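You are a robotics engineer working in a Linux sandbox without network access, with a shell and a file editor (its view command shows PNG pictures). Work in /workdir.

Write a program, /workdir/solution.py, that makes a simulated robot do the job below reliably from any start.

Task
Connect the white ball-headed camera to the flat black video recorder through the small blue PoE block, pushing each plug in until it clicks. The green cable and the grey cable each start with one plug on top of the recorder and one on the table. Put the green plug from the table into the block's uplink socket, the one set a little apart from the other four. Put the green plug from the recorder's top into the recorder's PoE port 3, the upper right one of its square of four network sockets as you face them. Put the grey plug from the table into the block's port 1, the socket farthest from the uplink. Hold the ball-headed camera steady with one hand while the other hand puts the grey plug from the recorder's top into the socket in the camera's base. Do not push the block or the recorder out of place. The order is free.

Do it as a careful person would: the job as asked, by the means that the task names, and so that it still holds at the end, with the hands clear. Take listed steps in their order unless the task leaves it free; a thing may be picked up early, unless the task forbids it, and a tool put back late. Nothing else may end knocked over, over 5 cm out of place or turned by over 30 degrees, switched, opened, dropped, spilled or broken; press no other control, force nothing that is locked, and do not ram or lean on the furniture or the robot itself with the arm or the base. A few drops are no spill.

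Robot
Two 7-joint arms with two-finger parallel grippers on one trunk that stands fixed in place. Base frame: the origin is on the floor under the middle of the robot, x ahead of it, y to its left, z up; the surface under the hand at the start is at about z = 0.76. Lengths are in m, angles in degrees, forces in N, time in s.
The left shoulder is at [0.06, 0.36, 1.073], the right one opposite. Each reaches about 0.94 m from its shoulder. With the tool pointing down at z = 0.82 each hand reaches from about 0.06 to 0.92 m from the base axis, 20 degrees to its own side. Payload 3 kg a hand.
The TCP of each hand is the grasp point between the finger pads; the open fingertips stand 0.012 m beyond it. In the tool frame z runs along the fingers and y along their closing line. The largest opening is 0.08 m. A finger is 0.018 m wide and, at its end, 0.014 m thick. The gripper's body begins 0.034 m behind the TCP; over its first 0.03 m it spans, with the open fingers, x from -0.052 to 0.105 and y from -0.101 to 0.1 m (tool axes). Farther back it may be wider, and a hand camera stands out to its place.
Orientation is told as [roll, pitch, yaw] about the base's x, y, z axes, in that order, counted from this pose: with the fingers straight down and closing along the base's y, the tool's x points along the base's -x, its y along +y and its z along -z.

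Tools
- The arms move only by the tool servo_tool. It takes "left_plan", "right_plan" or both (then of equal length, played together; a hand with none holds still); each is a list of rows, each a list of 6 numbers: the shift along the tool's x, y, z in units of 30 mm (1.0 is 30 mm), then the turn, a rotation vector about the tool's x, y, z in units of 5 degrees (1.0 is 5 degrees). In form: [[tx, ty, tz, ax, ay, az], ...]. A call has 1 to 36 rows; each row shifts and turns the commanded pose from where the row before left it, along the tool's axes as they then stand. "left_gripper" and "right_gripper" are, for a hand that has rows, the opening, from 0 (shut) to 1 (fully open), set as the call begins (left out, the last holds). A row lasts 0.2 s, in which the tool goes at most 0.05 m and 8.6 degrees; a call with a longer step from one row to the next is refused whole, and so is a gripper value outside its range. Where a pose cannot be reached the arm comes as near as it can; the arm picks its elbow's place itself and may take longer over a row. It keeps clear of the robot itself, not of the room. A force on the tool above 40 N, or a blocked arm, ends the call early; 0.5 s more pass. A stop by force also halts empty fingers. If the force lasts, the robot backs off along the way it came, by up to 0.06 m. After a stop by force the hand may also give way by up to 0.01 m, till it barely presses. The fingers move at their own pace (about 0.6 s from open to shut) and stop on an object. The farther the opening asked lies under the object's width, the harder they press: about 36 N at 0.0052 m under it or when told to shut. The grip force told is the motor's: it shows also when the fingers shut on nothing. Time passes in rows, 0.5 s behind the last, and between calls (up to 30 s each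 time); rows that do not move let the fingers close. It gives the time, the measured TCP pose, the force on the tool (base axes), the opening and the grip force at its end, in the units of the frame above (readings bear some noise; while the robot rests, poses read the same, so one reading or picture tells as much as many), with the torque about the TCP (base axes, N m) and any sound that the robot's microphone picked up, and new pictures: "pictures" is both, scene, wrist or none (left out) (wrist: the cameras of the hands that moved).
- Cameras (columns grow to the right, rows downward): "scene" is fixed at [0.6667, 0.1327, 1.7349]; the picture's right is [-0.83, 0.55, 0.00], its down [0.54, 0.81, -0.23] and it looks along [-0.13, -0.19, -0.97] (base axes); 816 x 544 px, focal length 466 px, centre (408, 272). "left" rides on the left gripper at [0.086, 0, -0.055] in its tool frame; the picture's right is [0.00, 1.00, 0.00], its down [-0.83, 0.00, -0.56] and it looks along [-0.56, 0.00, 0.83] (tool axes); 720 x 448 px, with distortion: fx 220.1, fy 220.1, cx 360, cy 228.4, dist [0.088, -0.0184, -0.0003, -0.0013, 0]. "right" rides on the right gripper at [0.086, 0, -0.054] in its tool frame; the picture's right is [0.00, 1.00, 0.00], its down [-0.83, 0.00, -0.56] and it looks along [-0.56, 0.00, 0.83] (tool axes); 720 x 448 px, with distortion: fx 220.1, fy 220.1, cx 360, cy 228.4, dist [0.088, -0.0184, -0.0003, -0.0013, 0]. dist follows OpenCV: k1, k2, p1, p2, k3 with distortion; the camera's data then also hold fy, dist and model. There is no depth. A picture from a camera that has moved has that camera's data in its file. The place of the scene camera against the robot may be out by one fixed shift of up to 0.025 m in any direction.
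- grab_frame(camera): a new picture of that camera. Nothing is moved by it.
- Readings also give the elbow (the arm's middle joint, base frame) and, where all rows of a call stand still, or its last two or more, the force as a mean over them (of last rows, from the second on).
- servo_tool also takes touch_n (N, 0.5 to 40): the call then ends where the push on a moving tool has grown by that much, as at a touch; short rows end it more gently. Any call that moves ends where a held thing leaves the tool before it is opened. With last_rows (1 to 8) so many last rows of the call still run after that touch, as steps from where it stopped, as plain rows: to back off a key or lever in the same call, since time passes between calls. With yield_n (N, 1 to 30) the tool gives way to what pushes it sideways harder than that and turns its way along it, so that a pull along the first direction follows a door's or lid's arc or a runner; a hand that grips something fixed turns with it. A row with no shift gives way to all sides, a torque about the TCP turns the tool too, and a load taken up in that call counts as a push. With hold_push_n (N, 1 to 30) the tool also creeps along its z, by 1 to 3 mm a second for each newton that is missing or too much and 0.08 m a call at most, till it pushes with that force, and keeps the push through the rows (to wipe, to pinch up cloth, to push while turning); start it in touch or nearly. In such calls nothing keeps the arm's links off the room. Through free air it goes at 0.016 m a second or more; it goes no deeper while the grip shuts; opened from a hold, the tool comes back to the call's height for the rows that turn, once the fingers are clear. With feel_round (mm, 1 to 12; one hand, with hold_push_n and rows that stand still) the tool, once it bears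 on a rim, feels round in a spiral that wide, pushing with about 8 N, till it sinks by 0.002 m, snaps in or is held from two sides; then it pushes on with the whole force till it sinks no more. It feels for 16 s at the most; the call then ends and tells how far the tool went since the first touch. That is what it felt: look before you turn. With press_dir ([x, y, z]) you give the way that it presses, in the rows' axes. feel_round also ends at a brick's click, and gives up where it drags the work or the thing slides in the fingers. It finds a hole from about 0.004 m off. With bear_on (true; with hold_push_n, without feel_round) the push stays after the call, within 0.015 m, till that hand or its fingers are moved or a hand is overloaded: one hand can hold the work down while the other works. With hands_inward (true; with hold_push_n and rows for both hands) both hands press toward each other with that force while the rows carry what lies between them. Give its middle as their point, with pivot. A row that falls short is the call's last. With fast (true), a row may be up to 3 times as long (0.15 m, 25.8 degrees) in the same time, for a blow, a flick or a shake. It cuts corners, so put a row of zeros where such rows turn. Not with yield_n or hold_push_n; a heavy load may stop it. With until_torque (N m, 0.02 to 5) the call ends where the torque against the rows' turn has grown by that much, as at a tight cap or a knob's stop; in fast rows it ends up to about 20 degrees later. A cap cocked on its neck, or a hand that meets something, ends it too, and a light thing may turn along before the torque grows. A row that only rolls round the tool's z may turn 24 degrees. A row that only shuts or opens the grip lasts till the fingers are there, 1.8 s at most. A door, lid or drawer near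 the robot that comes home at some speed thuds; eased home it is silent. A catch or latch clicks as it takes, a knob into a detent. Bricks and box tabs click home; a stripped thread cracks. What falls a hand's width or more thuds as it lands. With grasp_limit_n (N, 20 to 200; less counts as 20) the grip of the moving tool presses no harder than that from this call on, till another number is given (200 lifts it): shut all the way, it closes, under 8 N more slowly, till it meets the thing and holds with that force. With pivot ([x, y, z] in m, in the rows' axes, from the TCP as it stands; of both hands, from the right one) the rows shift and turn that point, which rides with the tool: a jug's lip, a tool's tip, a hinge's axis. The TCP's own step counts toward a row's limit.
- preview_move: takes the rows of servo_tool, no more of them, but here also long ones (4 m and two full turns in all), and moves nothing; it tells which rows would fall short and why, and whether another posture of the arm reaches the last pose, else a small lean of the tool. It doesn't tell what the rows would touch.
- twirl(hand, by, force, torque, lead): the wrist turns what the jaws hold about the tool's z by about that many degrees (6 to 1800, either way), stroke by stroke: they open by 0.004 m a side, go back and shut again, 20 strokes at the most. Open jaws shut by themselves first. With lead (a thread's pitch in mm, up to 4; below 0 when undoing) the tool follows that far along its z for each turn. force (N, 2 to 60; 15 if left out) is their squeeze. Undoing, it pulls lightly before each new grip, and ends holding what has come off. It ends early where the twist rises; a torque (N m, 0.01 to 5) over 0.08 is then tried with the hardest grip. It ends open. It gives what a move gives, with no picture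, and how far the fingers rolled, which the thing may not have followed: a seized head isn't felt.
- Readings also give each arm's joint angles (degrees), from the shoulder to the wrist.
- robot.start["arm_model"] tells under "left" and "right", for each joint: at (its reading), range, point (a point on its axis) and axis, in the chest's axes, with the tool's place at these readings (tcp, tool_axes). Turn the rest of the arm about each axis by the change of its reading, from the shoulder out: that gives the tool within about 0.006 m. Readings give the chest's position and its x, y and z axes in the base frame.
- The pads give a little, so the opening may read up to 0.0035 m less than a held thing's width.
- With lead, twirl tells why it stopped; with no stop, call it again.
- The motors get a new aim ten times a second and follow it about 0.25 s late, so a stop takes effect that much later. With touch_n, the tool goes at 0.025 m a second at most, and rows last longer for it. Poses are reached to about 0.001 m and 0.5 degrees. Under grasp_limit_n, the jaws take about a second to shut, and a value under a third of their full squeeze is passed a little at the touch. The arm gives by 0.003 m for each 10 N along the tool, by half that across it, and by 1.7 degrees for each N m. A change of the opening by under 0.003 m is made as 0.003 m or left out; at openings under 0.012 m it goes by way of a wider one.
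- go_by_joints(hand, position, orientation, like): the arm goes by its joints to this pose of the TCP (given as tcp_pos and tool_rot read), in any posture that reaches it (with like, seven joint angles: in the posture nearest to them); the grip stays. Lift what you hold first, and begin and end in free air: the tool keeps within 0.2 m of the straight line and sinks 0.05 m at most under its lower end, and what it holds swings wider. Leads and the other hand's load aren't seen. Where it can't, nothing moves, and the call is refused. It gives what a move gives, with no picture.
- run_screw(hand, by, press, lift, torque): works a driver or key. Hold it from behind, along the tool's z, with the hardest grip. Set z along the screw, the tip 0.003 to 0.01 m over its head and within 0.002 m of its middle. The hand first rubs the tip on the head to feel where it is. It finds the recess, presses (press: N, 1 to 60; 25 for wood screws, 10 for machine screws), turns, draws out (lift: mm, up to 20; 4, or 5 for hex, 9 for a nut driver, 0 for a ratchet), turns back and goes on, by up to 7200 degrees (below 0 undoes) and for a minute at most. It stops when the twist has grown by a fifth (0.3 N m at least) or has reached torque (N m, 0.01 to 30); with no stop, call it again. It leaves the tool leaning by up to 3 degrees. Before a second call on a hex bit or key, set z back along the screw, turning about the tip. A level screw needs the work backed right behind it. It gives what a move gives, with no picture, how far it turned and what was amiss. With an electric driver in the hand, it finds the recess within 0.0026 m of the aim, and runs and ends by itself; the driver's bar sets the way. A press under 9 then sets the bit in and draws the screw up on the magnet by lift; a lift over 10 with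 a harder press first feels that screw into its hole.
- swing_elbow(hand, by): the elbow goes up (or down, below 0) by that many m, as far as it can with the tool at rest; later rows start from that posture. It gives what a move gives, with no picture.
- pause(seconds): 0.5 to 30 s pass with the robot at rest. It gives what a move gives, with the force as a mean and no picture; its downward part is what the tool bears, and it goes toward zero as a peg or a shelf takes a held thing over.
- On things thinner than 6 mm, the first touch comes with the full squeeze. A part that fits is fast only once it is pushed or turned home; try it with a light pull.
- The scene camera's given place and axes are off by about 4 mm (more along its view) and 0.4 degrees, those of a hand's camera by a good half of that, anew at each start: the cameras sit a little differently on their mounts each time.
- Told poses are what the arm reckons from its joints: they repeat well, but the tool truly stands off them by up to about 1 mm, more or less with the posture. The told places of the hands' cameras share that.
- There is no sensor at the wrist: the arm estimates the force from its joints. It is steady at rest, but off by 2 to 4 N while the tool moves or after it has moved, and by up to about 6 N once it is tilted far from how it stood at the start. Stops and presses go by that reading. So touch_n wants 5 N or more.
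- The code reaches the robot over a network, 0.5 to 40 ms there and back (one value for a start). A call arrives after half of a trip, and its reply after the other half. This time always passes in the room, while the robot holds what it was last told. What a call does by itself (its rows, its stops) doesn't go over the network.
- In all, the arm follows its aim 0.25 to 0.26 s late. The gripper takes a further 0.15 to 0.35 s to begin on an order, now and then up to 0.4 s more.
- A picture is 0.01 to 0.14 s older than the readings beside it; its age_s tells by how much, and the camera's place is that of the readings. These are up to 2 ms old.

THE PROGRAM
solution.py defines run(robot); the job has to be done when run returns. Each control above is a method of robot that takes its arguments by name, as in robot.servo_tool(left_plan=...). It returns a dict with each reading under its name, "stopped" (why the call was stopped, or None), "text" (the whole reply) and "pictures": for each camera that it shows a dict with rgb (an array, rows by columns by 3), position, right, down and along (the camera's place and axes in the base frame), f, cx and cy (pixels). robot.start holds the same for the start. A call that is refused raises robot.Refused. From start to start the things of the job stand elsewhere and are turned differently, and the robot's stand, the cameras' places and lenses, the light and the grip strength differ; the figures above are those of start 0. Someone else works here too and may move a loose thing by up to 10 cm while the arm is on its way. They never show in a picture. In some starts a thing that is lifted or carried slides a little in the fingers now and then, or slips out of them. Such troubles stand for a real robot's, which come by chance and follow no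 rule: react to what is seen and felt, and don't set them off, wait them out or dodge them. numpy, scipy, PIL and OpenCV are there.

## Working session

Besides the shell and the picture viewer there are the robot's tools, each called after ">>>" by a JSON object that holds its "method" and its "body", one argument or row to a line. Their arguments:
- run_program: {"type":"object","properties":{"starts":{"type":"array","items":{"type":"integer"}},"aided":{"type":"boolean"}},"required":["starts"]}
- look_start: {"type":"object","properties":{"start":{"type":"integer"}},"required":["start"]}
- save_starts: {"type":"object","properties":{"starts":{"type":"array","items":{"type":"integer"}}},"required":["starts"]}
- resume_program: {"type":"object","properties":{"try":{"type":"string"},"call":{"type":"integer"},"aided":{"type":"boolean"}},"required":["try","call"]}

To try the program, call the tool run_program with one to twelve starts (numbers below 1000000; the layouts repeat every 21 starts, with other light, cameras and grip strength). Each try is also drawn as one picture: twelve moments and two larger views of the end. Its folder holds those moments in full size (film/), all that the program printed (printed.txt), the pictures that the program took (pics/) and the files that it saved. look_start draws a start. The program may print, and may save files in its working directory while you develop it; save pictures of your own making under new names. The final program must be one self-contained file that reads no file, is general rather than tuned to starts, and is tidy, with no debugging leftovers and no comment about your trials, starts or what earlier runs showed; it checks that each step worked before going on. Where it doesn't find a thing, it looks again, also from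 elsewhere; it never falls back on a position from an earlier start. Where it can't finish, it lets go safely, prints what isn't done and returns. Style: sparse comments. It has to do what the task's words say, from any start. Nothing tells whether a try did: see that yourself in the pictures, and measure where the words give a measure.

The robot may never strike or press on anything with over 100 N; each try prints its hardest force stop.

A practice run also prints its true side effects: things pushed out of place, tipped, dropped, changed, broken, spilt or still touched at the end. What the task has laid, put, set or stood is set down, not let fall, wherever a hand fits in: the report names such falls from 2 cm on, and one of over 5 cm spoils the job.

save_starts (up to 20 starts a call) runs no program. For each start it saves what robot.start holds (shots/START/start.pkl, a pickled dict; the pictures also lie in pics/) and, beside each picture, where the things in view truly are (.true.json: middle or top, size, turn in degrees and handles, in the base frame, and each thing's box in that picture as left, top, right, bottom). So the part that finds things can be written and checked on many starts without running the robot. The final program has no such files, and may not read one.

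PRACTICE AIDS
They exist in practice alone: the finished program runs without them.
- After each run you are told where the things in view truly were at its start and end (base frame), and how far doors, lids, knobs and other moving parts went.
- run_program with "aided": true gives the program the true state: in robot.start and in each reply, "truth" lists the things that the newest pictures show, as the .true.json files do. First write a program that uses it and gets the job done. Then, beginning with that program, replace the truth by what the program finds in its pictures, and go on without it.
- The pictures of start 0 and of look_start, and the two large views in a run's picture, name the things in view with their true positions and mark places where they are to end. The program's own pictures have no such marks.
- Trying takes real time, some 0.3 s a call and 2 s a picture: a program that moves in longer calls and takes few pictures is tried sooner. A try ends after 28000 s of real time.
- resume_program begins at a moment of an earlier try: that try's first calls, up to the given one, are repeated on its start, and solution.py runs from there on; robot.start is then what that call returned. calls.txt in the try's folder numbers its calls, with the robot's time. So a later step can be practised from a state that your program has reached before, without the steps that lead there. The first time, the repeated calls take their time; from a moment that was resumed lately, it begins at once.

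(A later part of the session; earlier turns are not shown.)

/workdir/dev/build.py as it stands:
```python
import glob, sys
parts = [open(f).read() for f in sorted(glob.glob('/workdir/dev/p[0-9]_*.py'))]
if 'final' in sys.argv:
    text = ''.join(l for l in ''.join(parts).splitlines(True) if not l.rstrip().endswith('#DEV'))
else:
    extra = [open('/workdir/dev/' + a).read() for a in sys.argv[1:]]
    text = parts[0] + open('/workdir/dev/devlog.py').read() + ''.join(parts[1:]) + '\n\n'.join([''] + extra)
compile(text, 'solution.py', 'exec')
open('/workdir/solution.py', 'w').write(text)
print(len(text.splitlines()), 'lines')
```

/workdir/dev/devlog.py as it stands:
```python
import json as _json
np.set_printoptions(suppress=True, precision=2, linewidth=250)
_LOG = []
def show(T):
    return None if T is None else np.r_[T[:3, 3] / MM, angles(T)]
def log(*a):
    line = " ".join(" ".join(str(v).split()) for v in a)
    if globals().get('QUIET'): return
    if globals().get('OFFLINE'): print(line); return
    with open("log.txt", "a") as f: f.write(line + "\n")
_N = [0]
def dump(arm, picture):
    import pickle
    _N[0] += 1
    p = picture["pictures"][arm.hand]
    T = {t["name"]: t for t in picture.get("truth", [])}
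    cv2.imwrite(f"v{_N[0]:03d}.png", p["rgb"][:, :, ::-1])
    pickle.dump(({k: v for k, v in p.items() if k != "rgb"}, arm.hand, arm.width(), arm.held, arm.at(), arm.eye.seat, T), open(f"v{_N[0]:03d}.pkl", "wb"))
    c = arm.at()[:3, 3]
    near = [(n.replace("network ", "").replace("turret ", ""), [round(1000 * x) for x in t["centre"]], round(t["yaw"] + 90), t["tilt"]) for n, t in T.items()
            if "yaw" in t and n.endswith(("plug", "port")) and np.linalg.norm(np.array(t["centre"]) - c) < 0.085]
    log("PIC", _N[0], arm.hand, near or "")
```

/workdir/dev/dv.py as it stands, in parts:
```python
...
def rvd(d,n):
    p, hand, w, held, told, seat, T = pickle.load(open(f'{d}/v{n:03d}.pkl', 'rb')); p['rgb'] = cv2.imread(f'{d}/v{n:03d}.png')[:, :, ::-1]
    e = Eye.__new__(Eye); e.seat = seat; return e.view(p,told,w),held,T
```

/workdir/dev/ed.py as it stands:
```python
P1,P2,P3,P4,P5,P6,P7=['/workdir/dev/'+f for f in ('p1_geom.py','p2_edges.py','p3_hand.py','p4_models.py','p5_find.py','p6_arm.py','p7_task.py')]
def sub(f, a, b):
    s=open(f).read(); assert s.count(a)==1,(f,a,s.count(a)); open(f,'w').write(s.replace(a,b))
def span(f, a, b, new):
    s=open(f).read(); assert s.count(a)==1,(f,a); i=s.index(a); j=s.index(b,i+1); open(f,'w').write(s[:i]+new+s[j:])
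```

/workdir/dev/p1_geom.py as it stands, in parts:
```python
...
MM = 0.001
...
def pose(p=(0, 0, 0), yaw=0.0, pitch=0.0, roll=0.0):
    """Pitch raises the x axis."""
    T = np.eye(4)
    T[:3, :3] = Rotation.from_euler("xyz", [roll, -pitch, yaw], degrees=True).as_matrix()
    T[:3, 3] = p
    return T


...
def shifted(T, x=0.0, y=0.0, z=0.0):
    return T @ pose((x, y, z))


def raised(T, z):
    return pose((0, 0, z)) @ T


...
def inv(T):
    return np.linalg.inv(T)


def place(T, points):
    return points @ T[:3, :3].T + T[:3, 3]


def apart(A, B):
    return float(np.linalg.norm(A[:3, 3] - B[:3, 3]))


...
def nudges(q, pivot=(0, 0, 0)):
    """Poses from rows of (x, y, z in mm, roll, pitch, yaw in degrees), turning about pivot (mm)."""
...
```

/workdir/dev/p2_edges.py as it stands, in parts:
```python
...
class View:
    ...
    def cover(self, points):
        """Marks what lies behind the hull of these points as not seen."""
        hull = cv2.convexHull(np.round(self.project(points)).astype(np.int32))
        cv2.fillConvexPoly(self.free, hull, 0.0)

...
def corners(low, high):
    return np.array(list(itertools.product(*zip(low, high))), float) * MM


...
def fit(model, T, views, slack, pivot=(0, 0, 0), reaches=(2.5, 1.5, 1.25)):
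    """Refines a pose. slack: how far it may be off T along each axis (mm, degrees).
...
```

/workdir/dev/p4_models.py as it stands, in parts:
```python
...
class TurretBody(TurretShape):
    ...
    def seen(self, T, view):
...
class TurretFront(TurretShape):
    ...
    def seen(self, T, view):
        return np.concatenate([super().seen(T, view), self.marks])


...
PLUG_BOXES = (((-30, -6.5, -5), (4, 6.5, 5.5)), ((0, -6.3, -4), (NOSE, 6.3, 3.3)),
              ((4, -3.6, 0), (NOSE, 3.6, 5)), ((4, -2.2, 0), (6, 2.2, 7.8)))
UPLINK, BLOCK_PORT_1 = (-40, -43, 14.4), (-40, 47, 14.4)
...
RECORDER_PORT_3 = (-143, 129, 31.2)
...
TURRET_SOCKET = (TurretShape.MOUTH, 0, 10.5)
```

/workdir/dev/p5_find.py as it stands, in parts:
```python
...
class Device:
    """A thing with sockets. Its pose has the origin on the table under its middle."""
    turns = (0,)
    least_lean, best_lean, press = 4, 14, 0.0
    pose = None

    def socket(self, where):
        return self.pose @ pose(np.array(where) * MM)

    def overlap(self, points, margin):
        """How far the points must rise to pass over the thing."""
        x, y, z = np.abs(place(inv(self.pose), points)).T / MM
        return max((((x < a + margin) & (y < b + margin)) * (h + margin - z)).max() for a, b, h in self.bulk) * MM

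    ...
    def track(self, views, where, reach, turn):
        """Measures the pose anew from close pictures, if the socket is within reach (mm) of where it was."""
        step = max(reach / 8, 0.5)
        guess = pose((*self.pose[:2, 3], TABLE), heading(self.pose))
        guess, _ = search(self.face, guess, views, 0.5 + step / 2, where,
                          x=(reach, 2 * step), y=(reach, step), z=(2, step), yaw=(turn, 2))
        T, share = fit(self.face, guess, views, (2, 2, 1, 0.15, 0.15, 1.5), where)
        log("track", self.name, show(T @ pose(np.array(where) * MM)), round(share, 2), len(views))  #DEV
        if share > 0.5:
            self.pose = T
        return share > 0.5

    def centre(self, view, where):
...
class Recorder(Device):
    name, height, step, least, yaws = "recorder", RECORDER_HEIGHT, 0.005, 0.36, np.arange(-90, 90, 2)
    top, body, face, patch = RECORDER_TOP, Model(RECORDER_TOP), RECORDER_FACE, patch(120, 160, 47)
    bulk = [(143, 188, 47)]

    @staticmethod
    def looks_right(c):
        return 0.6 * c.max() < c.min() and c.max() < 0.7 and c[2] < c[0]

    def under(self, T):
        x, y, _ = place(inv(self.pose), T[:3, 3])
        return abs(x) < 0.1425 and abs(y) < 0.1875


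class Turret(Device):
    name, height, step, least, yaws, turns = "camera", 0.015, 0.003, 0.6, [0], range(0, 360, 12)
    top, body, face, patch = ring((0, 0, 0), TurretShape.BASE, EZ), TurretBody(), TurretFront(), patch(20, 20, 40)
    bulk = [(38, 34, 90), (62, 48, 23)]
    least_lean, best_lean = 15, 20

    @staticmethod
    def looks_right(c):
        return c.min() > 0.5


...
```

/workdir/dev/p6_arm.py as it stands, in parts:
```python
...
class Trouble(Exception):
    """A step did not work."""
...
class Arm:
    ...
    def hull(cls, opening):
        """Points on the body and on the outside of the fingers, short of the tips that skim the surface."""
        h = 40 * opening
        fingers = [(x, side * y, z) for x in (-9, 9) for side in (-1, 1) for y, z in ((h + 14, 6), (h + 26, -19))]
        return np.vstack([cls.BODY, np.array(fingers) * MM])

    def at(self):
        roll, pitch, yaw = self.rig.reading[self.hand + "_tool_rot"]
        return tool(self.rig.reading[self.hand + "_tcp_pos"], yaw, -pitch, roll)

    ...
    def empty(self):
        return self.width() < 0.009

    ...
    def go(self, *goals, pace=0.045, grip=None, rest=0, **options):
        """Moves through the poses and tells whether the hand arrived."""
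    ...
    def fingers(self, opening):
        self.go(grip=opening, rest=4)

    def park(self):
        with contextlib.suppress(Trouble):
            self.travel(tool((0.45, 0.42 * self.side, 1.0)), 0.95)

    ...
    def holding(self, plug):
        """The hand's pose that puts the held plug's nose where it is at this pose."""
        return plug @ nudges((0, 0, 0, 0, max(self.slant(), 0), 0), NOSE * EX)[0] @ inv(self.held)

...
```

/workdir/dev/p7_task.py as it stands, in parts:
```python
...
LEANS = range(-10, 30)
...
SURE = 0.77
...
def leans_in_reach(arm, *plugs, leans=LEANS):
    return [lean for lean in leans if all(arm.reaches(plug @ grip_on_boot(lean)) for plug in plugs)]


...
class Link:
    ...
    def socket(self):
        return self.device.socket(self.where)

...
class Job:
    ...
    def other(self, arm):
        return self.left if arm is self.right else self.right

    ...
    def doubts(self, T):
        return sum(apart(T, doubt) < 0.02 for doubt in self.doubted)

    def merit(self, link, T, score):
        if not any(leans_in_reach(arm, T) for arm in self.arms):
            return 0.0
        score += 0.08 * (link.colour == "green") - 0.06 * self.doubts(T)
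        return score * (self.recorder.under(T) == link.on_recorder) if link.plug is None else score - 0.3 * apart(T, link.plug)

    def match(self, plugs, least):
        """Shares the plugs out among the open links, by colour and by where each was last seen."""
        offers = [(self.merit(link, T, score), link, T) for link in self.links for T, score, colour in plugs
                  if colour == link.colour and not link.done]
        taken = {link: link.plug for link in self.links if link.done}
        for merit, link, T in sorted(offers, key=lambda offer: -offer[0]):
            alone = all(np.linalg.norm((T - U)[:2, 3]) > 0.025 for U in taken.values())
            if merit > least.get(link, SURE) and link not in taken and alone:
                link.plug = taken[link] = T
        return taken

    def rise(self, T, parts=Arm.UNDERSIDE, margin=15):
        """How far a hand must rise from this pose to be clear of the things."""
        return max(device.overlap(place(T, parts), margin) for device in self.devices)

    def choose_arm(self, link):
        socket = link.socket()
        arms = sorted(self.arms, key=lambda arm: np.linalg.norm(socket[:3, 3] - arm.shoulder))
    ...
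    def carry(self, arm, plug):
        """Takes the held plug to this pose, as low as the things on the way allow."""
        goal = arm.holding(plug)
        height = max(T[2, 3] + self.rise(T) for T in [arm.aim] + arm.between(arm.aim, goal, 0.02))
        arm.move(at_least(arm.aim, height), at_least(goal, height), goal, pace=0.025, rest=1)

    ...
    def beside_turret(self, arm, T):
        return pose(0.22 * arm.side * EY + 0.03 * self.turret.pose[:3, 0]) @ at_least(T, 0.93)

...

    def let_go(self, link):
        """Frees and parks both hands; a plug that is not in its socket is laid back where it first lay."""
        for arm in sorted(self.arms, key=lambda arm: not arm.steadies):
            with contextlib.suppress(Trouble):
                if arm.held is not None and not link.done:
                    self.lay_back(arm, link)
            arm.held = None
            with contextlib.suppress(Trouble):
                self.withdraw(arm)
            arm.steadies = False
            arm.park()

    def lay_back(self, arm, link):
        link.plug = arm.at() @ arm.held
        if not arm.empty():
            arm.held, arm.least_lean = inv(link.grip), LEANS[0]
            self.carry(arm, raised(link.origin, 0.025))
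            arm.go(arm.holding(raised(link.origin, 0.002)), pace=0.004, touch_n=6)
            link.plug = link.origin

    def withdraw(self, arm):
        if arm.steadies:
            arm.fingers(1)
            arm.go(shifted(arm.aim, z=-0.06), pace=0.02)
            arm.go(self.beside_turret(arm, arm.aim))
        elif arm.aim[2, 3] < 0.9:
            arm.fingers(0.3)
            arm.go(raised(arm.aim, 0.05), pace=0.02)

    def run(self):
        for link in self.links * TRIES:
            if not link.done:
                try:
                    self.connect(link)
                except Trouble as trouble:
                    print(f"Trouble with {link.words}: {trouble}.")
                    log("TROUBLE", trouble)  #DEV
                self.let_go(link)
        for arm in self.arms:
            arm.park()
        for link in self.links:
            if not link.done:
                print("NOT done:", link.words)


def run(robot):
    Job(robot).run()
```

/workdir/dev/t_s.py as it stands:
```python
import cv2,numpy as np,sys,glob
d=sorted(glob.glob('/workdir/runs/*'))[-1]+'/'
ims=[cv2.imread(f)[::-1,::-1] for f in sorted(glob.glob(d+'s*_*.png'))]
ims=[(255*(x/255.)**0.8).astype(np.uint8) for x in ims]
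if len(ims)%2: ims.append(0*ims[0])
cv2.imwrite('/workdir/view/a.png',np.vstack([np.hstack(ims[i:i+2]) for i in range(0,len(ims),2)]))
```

>>> {"method": "resume_program", "body": {
  "try": "029_start113",
  "call": 114,
  "aided": true
}}

```text
start 113: the program ran to its end; ended at 234 s after 11 calls; force stops 0; side effects: none; picture: runs/033_start113/film.png
truly, at the start (base frame, m): second green network plug middle [0.72, 0.13, 0.765], turned -90.0 degrees; poe block uplink port middle [0.843, 0.159, 0.774], turned -90.0 degrees; first green network plug middle [0.692, -0.356, 0.813], turned -55.0 degrees; second grey network plug middle [0.69, 0.24, 0.765], turned -90.0 degrees; first poe block port middle [0.843, 0.249, 0.774], turned -90.0 degrees; turret camera middle [0.625, -0.01, 0.776], turned -163.0 degrees; first grey network plug middle [0.67, -0.23, 0.812], turned -90.0 degrees; turret camera network port middle [0.612, 0.033, 0.771], turned -163.0 degrees; recorder poe adapter lead middle [0.541, 0.317, 0.765]; camera adapter lead middle [0.582, 0.327, 0.771]; recorder poe power plug middle [0.5, 0.36, 0.765], turned 180.0 degrees; recorder poe adapter middle [0.58, 0.474, 0.809], turned -90.0 degrees; camera power plug middle [0.67, 0.34, 0.765], turned 180.0 degrees; second grey network plug latch middle [0.704, 0.24, 0.77], turned to -0.0 degrees (shut 0.0, open 8.0); first left outlet switch middle [0.536, 0.49, 0.801], turned to 12.0 degrees (shut -12.0, open 12.0); grey network cable middle [0.556, -0.192, 0.769]
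truly, at the end (base frame, m): second green network plug middle [0.827, 0.159, 0.773], turned -91.0 degrees; first green network plug middle [0.61, -0.304, 0.79], turned -55.0 degrees; third poe port middle [0.625, -0.294, 0.791], turned -55.0 degrees; second grey network plug middle [0.827, 0.249, 0.773], turned -91.0 degrees; turret camera middle [0.625, -0.01, 0.776], turned -163.0 degrees; first grey network plug middle [0.681, -0.226, 0.818], turned -162.0 degrees; first grey network plug latch middle [0.685, -0.24, 0.819], turned to -0.0 degrees (shut 0.0, open 8.0); first green network plug latch middle [0.621, -0.297, 0.795], turned to -0.0 degrees (shut 0.0, open 8.0); green network cable middle [0.756, -0.165, 0.79]; video recorder middle [0.804, -0.326, 0.783], turned -55.0 degrees; grey network cable middle [0.596, -0.07, 0.771]; turret camera head middle [0.627, -0.017, 0.817], turned to -0.0 degrees (shut 0.0, open 60.0); alarm input terminal block middle [0.743, -0.493, 0.791], turned -55.0 degrees; alarm output terminal block middle [0.743, -0.493, 0.777], turned -55.0 degrees; second blue network plug latch middle [0.811, 0.02, 0.77], turned to -0.0 degrees (shut 0.0, open 8.0); second blue network plug middle [0.825, 0.02, 0.765], turned 90.0 degrees
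truly, parts that move: second grey network plug latch turns from 0 (shut) to 8 (open) degrees: -0 at the start, -0 to -0 on the way, -0 at the end; first left outlet switch turns from -12 (shut) to 12 (open) degrees: 12 at the start, 12 to 12 on the way, 12 at the end; second green network plug latch turns from 0 (shut) to 8 (open) degrees: -0 at the start, -0 to -0 on the way, -0 at the end; turret camera head turns from 0 (shut) to 60 (open) degrees: -0 at the start, -0 to -0 on the way, -0 at the end; first blue network plug latch turns from 0 (shut) to 8 (open) degrees: -0 at the start, -0 to -0 on the way, -0 at the end; first grey network plug latch turns from 0 (shut) to 8 (open) degrees: -0 at the start, -0 to -0 on the way, -0 at the end; first green network plug latch turns from 0 (shut) to 8 (open) degrees: -0 at the start, -0 to -0 on the way, -0 at the end; second blue network plug latch turns from 0 (shut) to 8 (open) degrees: -0 at the start, -0 to -0 on the way, -0 at the end
[([0.681, -0.226, 0.818], -72.0, 73)]
```

```bash
cd /workdir; python3 dev/t_s.py
```

```text
(no output)
```

View /workdir/view/a.png

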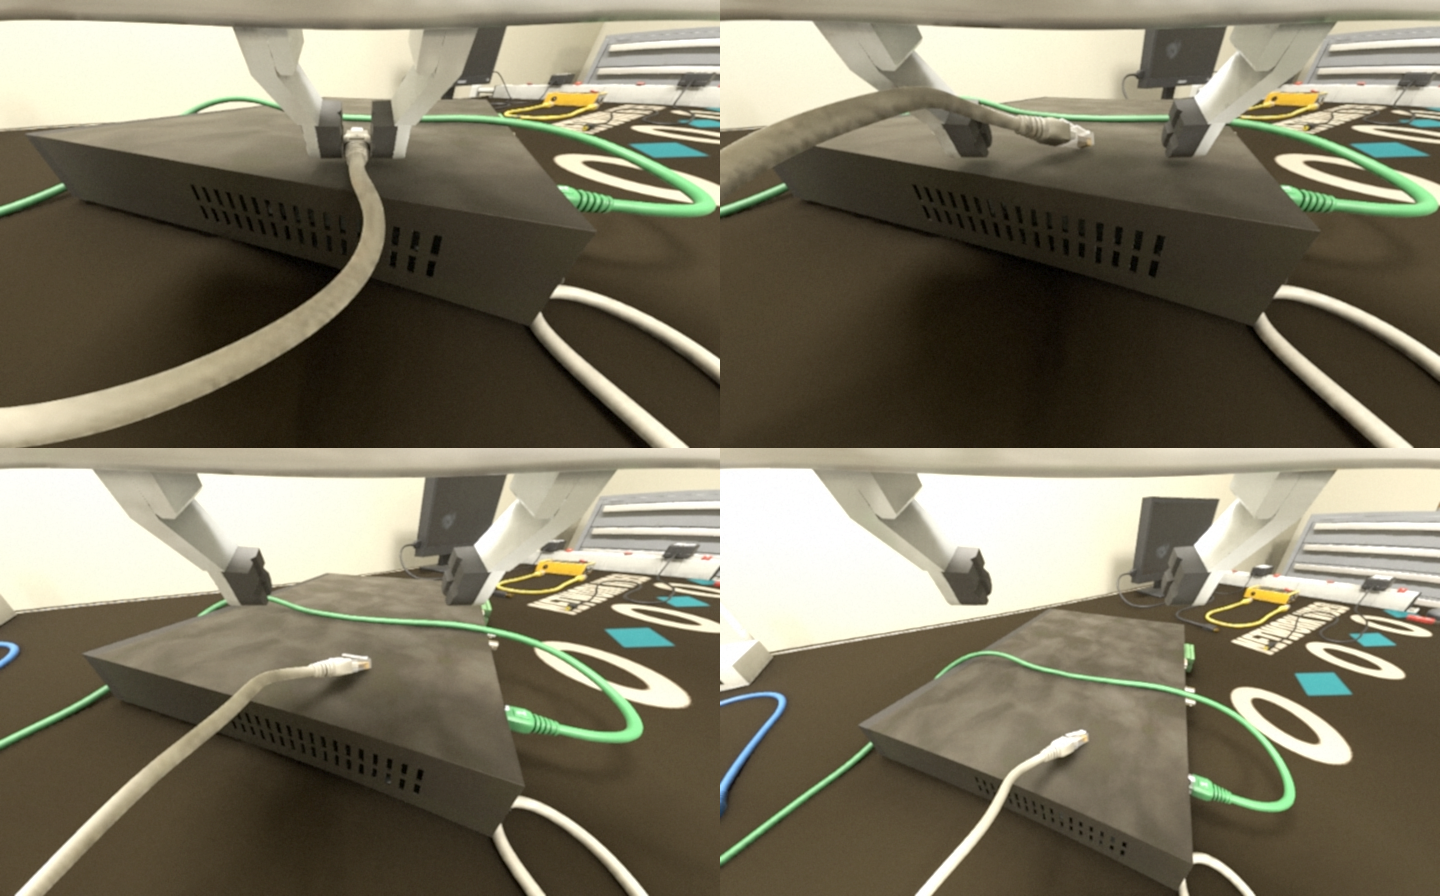

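```bash
cd /workdir; cat > dev/t_tr.py <<'E'
exec(open('/workdir/dev/dv.py').read())
from multiprocessing import Pool
import os
OUT=[]
def job(a):
    d,name,ns,sock=a
    global log
    R=[rvd(d,n) for n in ns]; vs=[r[0] for r in R]
    for v,held,T in R:
        for low,high in PLUG_BOXES: v.cover(place(v.hand@held,corners(low,high)))
    dev={'PoE block':Block,'recorder':Recorder,'camera':Turret}[name[0]]()
    where=name[1]; S=pose(np.array(sock[:3])*MM,sock[3]); P=S@pose(-np.array(where)*MM)
    res=[]
    def lg(*x): res.append(x[-2])
    globals()['log']=lg
    for dx,dy,yaw in ((0,0,0),(0,20,0),(0,-20,0),(0,30,0),(0,-30,0),(0,17,0),(35,0,0),(-35,10,0),(20,50,0),(0,-60,0)):
        dev.pose=P@nudges((dx,dy,0,0,0,yaw),where)[0]
        dev.track(vs,where,14,8)
    return d.split('/')[-1],name,res
jobs=[]
for f in sorted(glob.glob('/workdir/runs/02[789]*/log.txt')):
    pics=[]
    for l in open(f):
        if l.startswith('connect'): w=UPLINK if 'uplink' in l else BLOCK_PORT_1 if 'port 1' in l else RECORDER_PORT_3 if 'port 3' in l else TURRET_SOCKET
        if l.startswith('PIC'): pics.append(int(l.split()[1]))
        m=re.match(r'track (.*?) \[(.*?)\] \S+ 2',l)
        if m: jobs.append((os.path.dirname(f),(m.group(1),w),pics[-2:],[float(x) for x in m.group(2).split()]))
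with Pool(os.cpu_count()) as p: R=p.map(job,jobs)
for nm in sorted(set(r[1] for r in R)):
    A=np.array([r[2] for r in R if r[1]==nm]); print(nm,len(A),'\n min',A.min(0),'\n med',np.median(A,0),'\n max',A.max(0))
E
time OMP_NUM_THREADS=1 python3 dev/t_tr.py
```

```text
('PoE block', (-40, -43, 14.4)) 41 
 min [0.79 0.54 0.61 0.55 0.61 0.55 0.26 0.04 0.25 0.27] 
 med [0.93 0.66 0.71 0.66 0.72 0.68 0.4  0.25 0.5  0.37] 
 max [1.   0.71 0.82 0.71 0.82 0.97 0.52 0.34 0.54 0.5 ]
('PoE block', (-40, 47, 14.4)) 35 
 min [0.76 0.49 0.5  0.53 0.5  0.49 0.21 0.16 0.33 0.23] 
 med [0.89 0.64 0.57 0.64 0.57 0.64 0.3  0.23 0.5  0.32] 
 max [1.   0.67 0.67 0.67 0.66 0.95 0.5  0.33 0.55 0.39]
('camera', (-62.8, 0, 10.5)) 33 
 min [0.54 0.28 0.23 0.12 0.11 0.18 0.17 0.1  0.02 0.06] 
 med [0.75 0.52 0.49 0.2  0.23 0.55 0.33 0.2  0.1  0.12] 
 max [0.91 0.61 0.67 0.39 0.39 0.87 0.5  0.31 0.38 0.26]
('recorder', (-143, 129, 31.2)) 32 
 min [0.73 0.5  0.54 0.4  0.52 0.62 0.16 0.06 0.12 0.41] 
 med [0.92 0.58 0.68 0.56 0.67 0.92 0.29 0.12 0.21 0.43] 
 max [1.   0.64 0.72 0.64 0.74 1.   0.5  0.17 0.26 0.5 ]
real	1m55.121s
user	3m26.819s
sys	0m17.288s
```

```bash
cd /workdir; python3 - <<'E'
exec(open('/workdir/dev/ed.py').read())
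sub(P5,'''    least_lean, best_lean, press = 4, 14, 0.0
''','''    least_lean, best_lean, press = 4, 14, 0.0
    spacing, least_share = 0.02, 0.55
''')
sub(P5,'''        """Measures the pose anew from close pictures, if the socket is within reach (mm) of where it was."""
''','''        """Measures the pose anew from close pictures, if the socket is within reach (mm) of where it was.

        The fit has to beat those one socket further on, or it may have caught a neighbour."""
''')
sub(P5,'''        T, share = fit(self.face, guess, views, (2, 2, 1, 0.15, 0.15, 1.5), where)
        log("track", self.name, show(T @ pose(np.array(where) * MM)), round(share, 2), len(views))  #DEV
        if share > 0.5:
            self.pose = T
        return share > 0.5
''','''        (T, share), *rivals = [fit(self.face, shifted(guess, y=k * self.spacing), views, (2, 2, 1, 0.15, 0.15, 1.5), where)
                               for k in (0, -1, 1)]
        log("track", self.name, show(T @ pose(np.array(where) * MM)), round(share, 2), len(views), round(max(r for _, r in rivals), 2))  #DEV
        found = share > max(self.least_share, *(rival - 0.03 for _, rival in rivals))
        if found:
            self.pose = T
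        return found
''')
sub(P5,'''    bulk = [(143, 188, 47)]
''','''    bulk = [(143, 188, 47)]
    spacing = 0.017
''')
sub(P5,'''    least_lean, best_lean = 15, 20
''','''    least_lean, best_lean, least_share = 15, 20, 0.3
''')
span(P7,'    def merit(self, link, T, score):','    def rise(self','''    def merit(self, link, T, score):
        misplaced = link.plug is None and self.recorder.under(T) != link.on_recorder
        if misplaced or not any(leans_in_reach(arm, T) for arm in self.arms):
            return 0.0
        return score + 0.08 * (link.colour == "green") - 0.06 * self.doubts(T)

    def match(self, plugs, least):
        """Shares the plugs out among the open links, by colour and by where each was last seen."""
        def rank(offer):
            merit, link, T = offer
            return -merit if link.plug is None else 0.3 * apart(T, link.plug) - merit
        offers = [(self.merit(link, T, score), link, T) for link in self.links for T, score, colour in plugs
                  if colour == link.colour and not link.done]
        served = set()
        for merit, link, T in sorted(offers, key=rank):
            others = [other.plug for other in self.links if other is not link and other.plug is not None]
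            alone = all(np.linalg.norm((T - U)[:2, 3]) > 0.025 for U in others)
            if merit > least.get(link, SURE) and link not in served and alone:
                link.plug = T
                served.add(link)
        return served

''')
span(P7,'    def let_go(self, link):','    def run(self):','''    def let_go(self, link):
        """Frees and parks both hands; a plug that is not in its socket is laid back where it first lay."""
        for arm in sorted(self.arms, key=lambda arm: not arm.steadies):
            with contextlib.suppress(Trouble):
                if arm.held is not None and not link.done:
                    self.lay_back(arm, link)
            arm.held = None
            with contextlib.suppress(Trouble):
                self.withdraw(arm, link)
            arm.steadies = False
            arm.park()

    def lay_back(self, arm, link):
        """Draws the plug forward into its place, turned away from the side on which its cord now trails."""
        link.plug = arm.at() @ arm.held
        if not arm.empty():
            way = place(inv(link.origin), link.plug[:3, 3])
            rest = link.origin @ pose(yaw=-35 * way[1] / (np.linalg.norm(way) + 0.03))
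            arm.held, arm.least_lean = inv(link.grip), LEANS[0]
            self.carry(arm, shifted(rest, -0.02, 0, 0.025))
            arm.go(arm.holding(raised(rest, 0.012)), arm.holding(raised(rest, 0.002)), pace=0.005, touch_n=6)
            link.plug = rest

    def withdraw(self, arm, link):
        if arm.steadies:
            arm.fingers(1)
            arm.go(shifted(arm.aim, z=-0.06), pace=0.02)
            arm.go(self.beside_turret(arm, arm.aim))
        elif arm.aim[2, 3] < 0.9:
            may_spring = not link.done and self.rise(arm.aim, Arm.hull(0.9), 2) < 0.001
            arm.fingers(0.9 if may_spring else 0.3)
            arm.go(raised(arm.aim, 0.05), pace=0.02)

''')
E
cat dev/ed.py; grep -n "def rise" -B3 -A4 dev/p7_task.py; grep -n "def run" -B3 dev/p7_task.py; python3 dev/build.py; cat dev/t_surv.py | head -40
```

```text
P1,P2,P3,P4,P5,P6,P7=['/workdir/dev/'+f for f in ('p1_geom.py','p2_edges.py','p3_hand.py','p4_models.py','p5_find.py','p6_arm.py','p7_task.py')]
def sub(f, a, b):
    s=open(f).read(); assert s.count(a)==1,(f,a,s.count(a)); open(f,'w').write(s.replace(a,b))
def span(f, a, b, new):
    s=open(f).read(); assert s.count(a)==1,(f,a); i=s.index(a); j=s.index(b,i+1); open(f,'w').write(s[:i]+new+s[j:])
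104-                served.add(link)
105-        return served
106-
107:    def rise(self, T, parts=Arm.UNDERSIDE, margin=15):
108-        """How far a hand must rise from this pose to be clear of the things."""
109-        return max(device.overlap(place(T, parts), margin) for device in self.devices)
110-
111-    def choose_arm(self, link):
366-            arm.fingers(0.9 if may_spring else 0.3)
367-            arm.go(raised(arm.aim, 0.05), pace=0.02)
368-
369:    def run(self):
--
382-                print("NOT done:", link.words)
383-
384-
385:def run(robot):
1246 lines
exec(open('/workdir/dev/dv.py').read())
QUIET=True
import multiprocessing as mp, os
cv2.setNumThreads(1)
def surveys(*runs):
    out=[]
    for d in sorted(sum([glob.glob(f'/workdir/runs/{r}*') for r in runs],[])):
        L=open(d+'/log.txt').read().splitlines()
        for a,b in zip(L,L[1:]):
            if a.startswith('PIC') and b.startswith('PIC') and 'left' in a and 'right' in b: out.append((d.split('/')[-1],int(a.split()[1])))
    return out
def load_survey(run,n):
    (a,_,T),(b,_,U)=rvd('/workdir/runs/'+run,n),rvd('/workdir/runs/'+run,n+1)
    T=dict(T); T.update(U)
    return [a,b],T
def true_plugs(T):
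    return {n:t for n,t in T.items() if n.endswith('network plug') and ('green' in n or 'grey' in n)}
```

```bash
cd /workdir; python3 - <<'E'
s=open('/workdir/dev/t_tr.py').read()
s=s.replace("    def lg(*x): res.append(x[-2])\n    globals()['log']=lg\n","    globals()['log']=lambda *a:0\n")
s=s.replace("        dev.track(vs,where,14,8)\n","        ok=dev.track(vs,where,14,8); res.append(0 if not ok else 1 if apart(dev.socket(where),S)<0.002 else 2)\n")
s=s.replace("(0,17,0),","(0,40,0),(0,-40,0),(0,10,0),")
s=s.replace("print(nm,len(A),'\\n min',A.min(0),'\\n med',np.median(A,0),'\\n max',A.max(0))","print(nm,len(A),'\\n rejected',(A==0).sum(0),'\\n right',(A==1).sum(0),'\\n wrong',(A==2).sum(0))")
s=s.replace("02[789]*","02[89]*")
open('/workdir/dev/t_tr.py','w').write(s)
E
time OMP_NUM_THREADS=1 python3 dev/t_tr.py; cat > dev/x9.py <<'E'
_line_up = Job.line_up
_once = set()
def _forced(self, arm, link):
    _line_up(self, arm, link)
    if link not in _once and link.on_recorder:
        _once.add(link)
        raise Trouble("forced")
Job.line_up = _forced
E
python3 dev/build.py x9.py
```

```text
('PoE block', (-40, -43, 14.4)) 20 
 rejected [ 0 20 20 20 20 20 20  0 20 20 20 20] 
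 right [20  0  0  0  0  0  0 20  0  0  0  0] 
 wrong [0 0 0 0 0 0 0 0 0 0 0 0]
('PoE block', (-40, 47, 14.4)) 21 
 rejected [ 0 21 21 21 21 21 21  0 21 21 21 21] 
 right [21  0  0  0  0  0  0 21  0  0  0  0] 
 wrong [0 0 0 0 0 0 0 0 0 0 0 0]
('camera', (-62.8, 0, 10.5)) 20 
 rejected [ 0  1  2 18 19 20 19  0  7 19 20 20] 
 right [20  0  0  0  0  0  0 20  0  0  0  0] 
 wrong [ 0 19 18  2  1  0  1  0 13  1  0  0]
('recorder', (-143, 129, 31.2)) 18 
 rejected [ 0 18 17 18 18 18 18  0 18 18 18 18] 
 right [18  0  0  0  0  0  0 18  0  0  0  0] 
 wrong [0 0 1 0 0 0 0 0 0 0 0 0]
1256 lines
real	1m28.613s
user	2m40.180s
sys	0m10.435s
```

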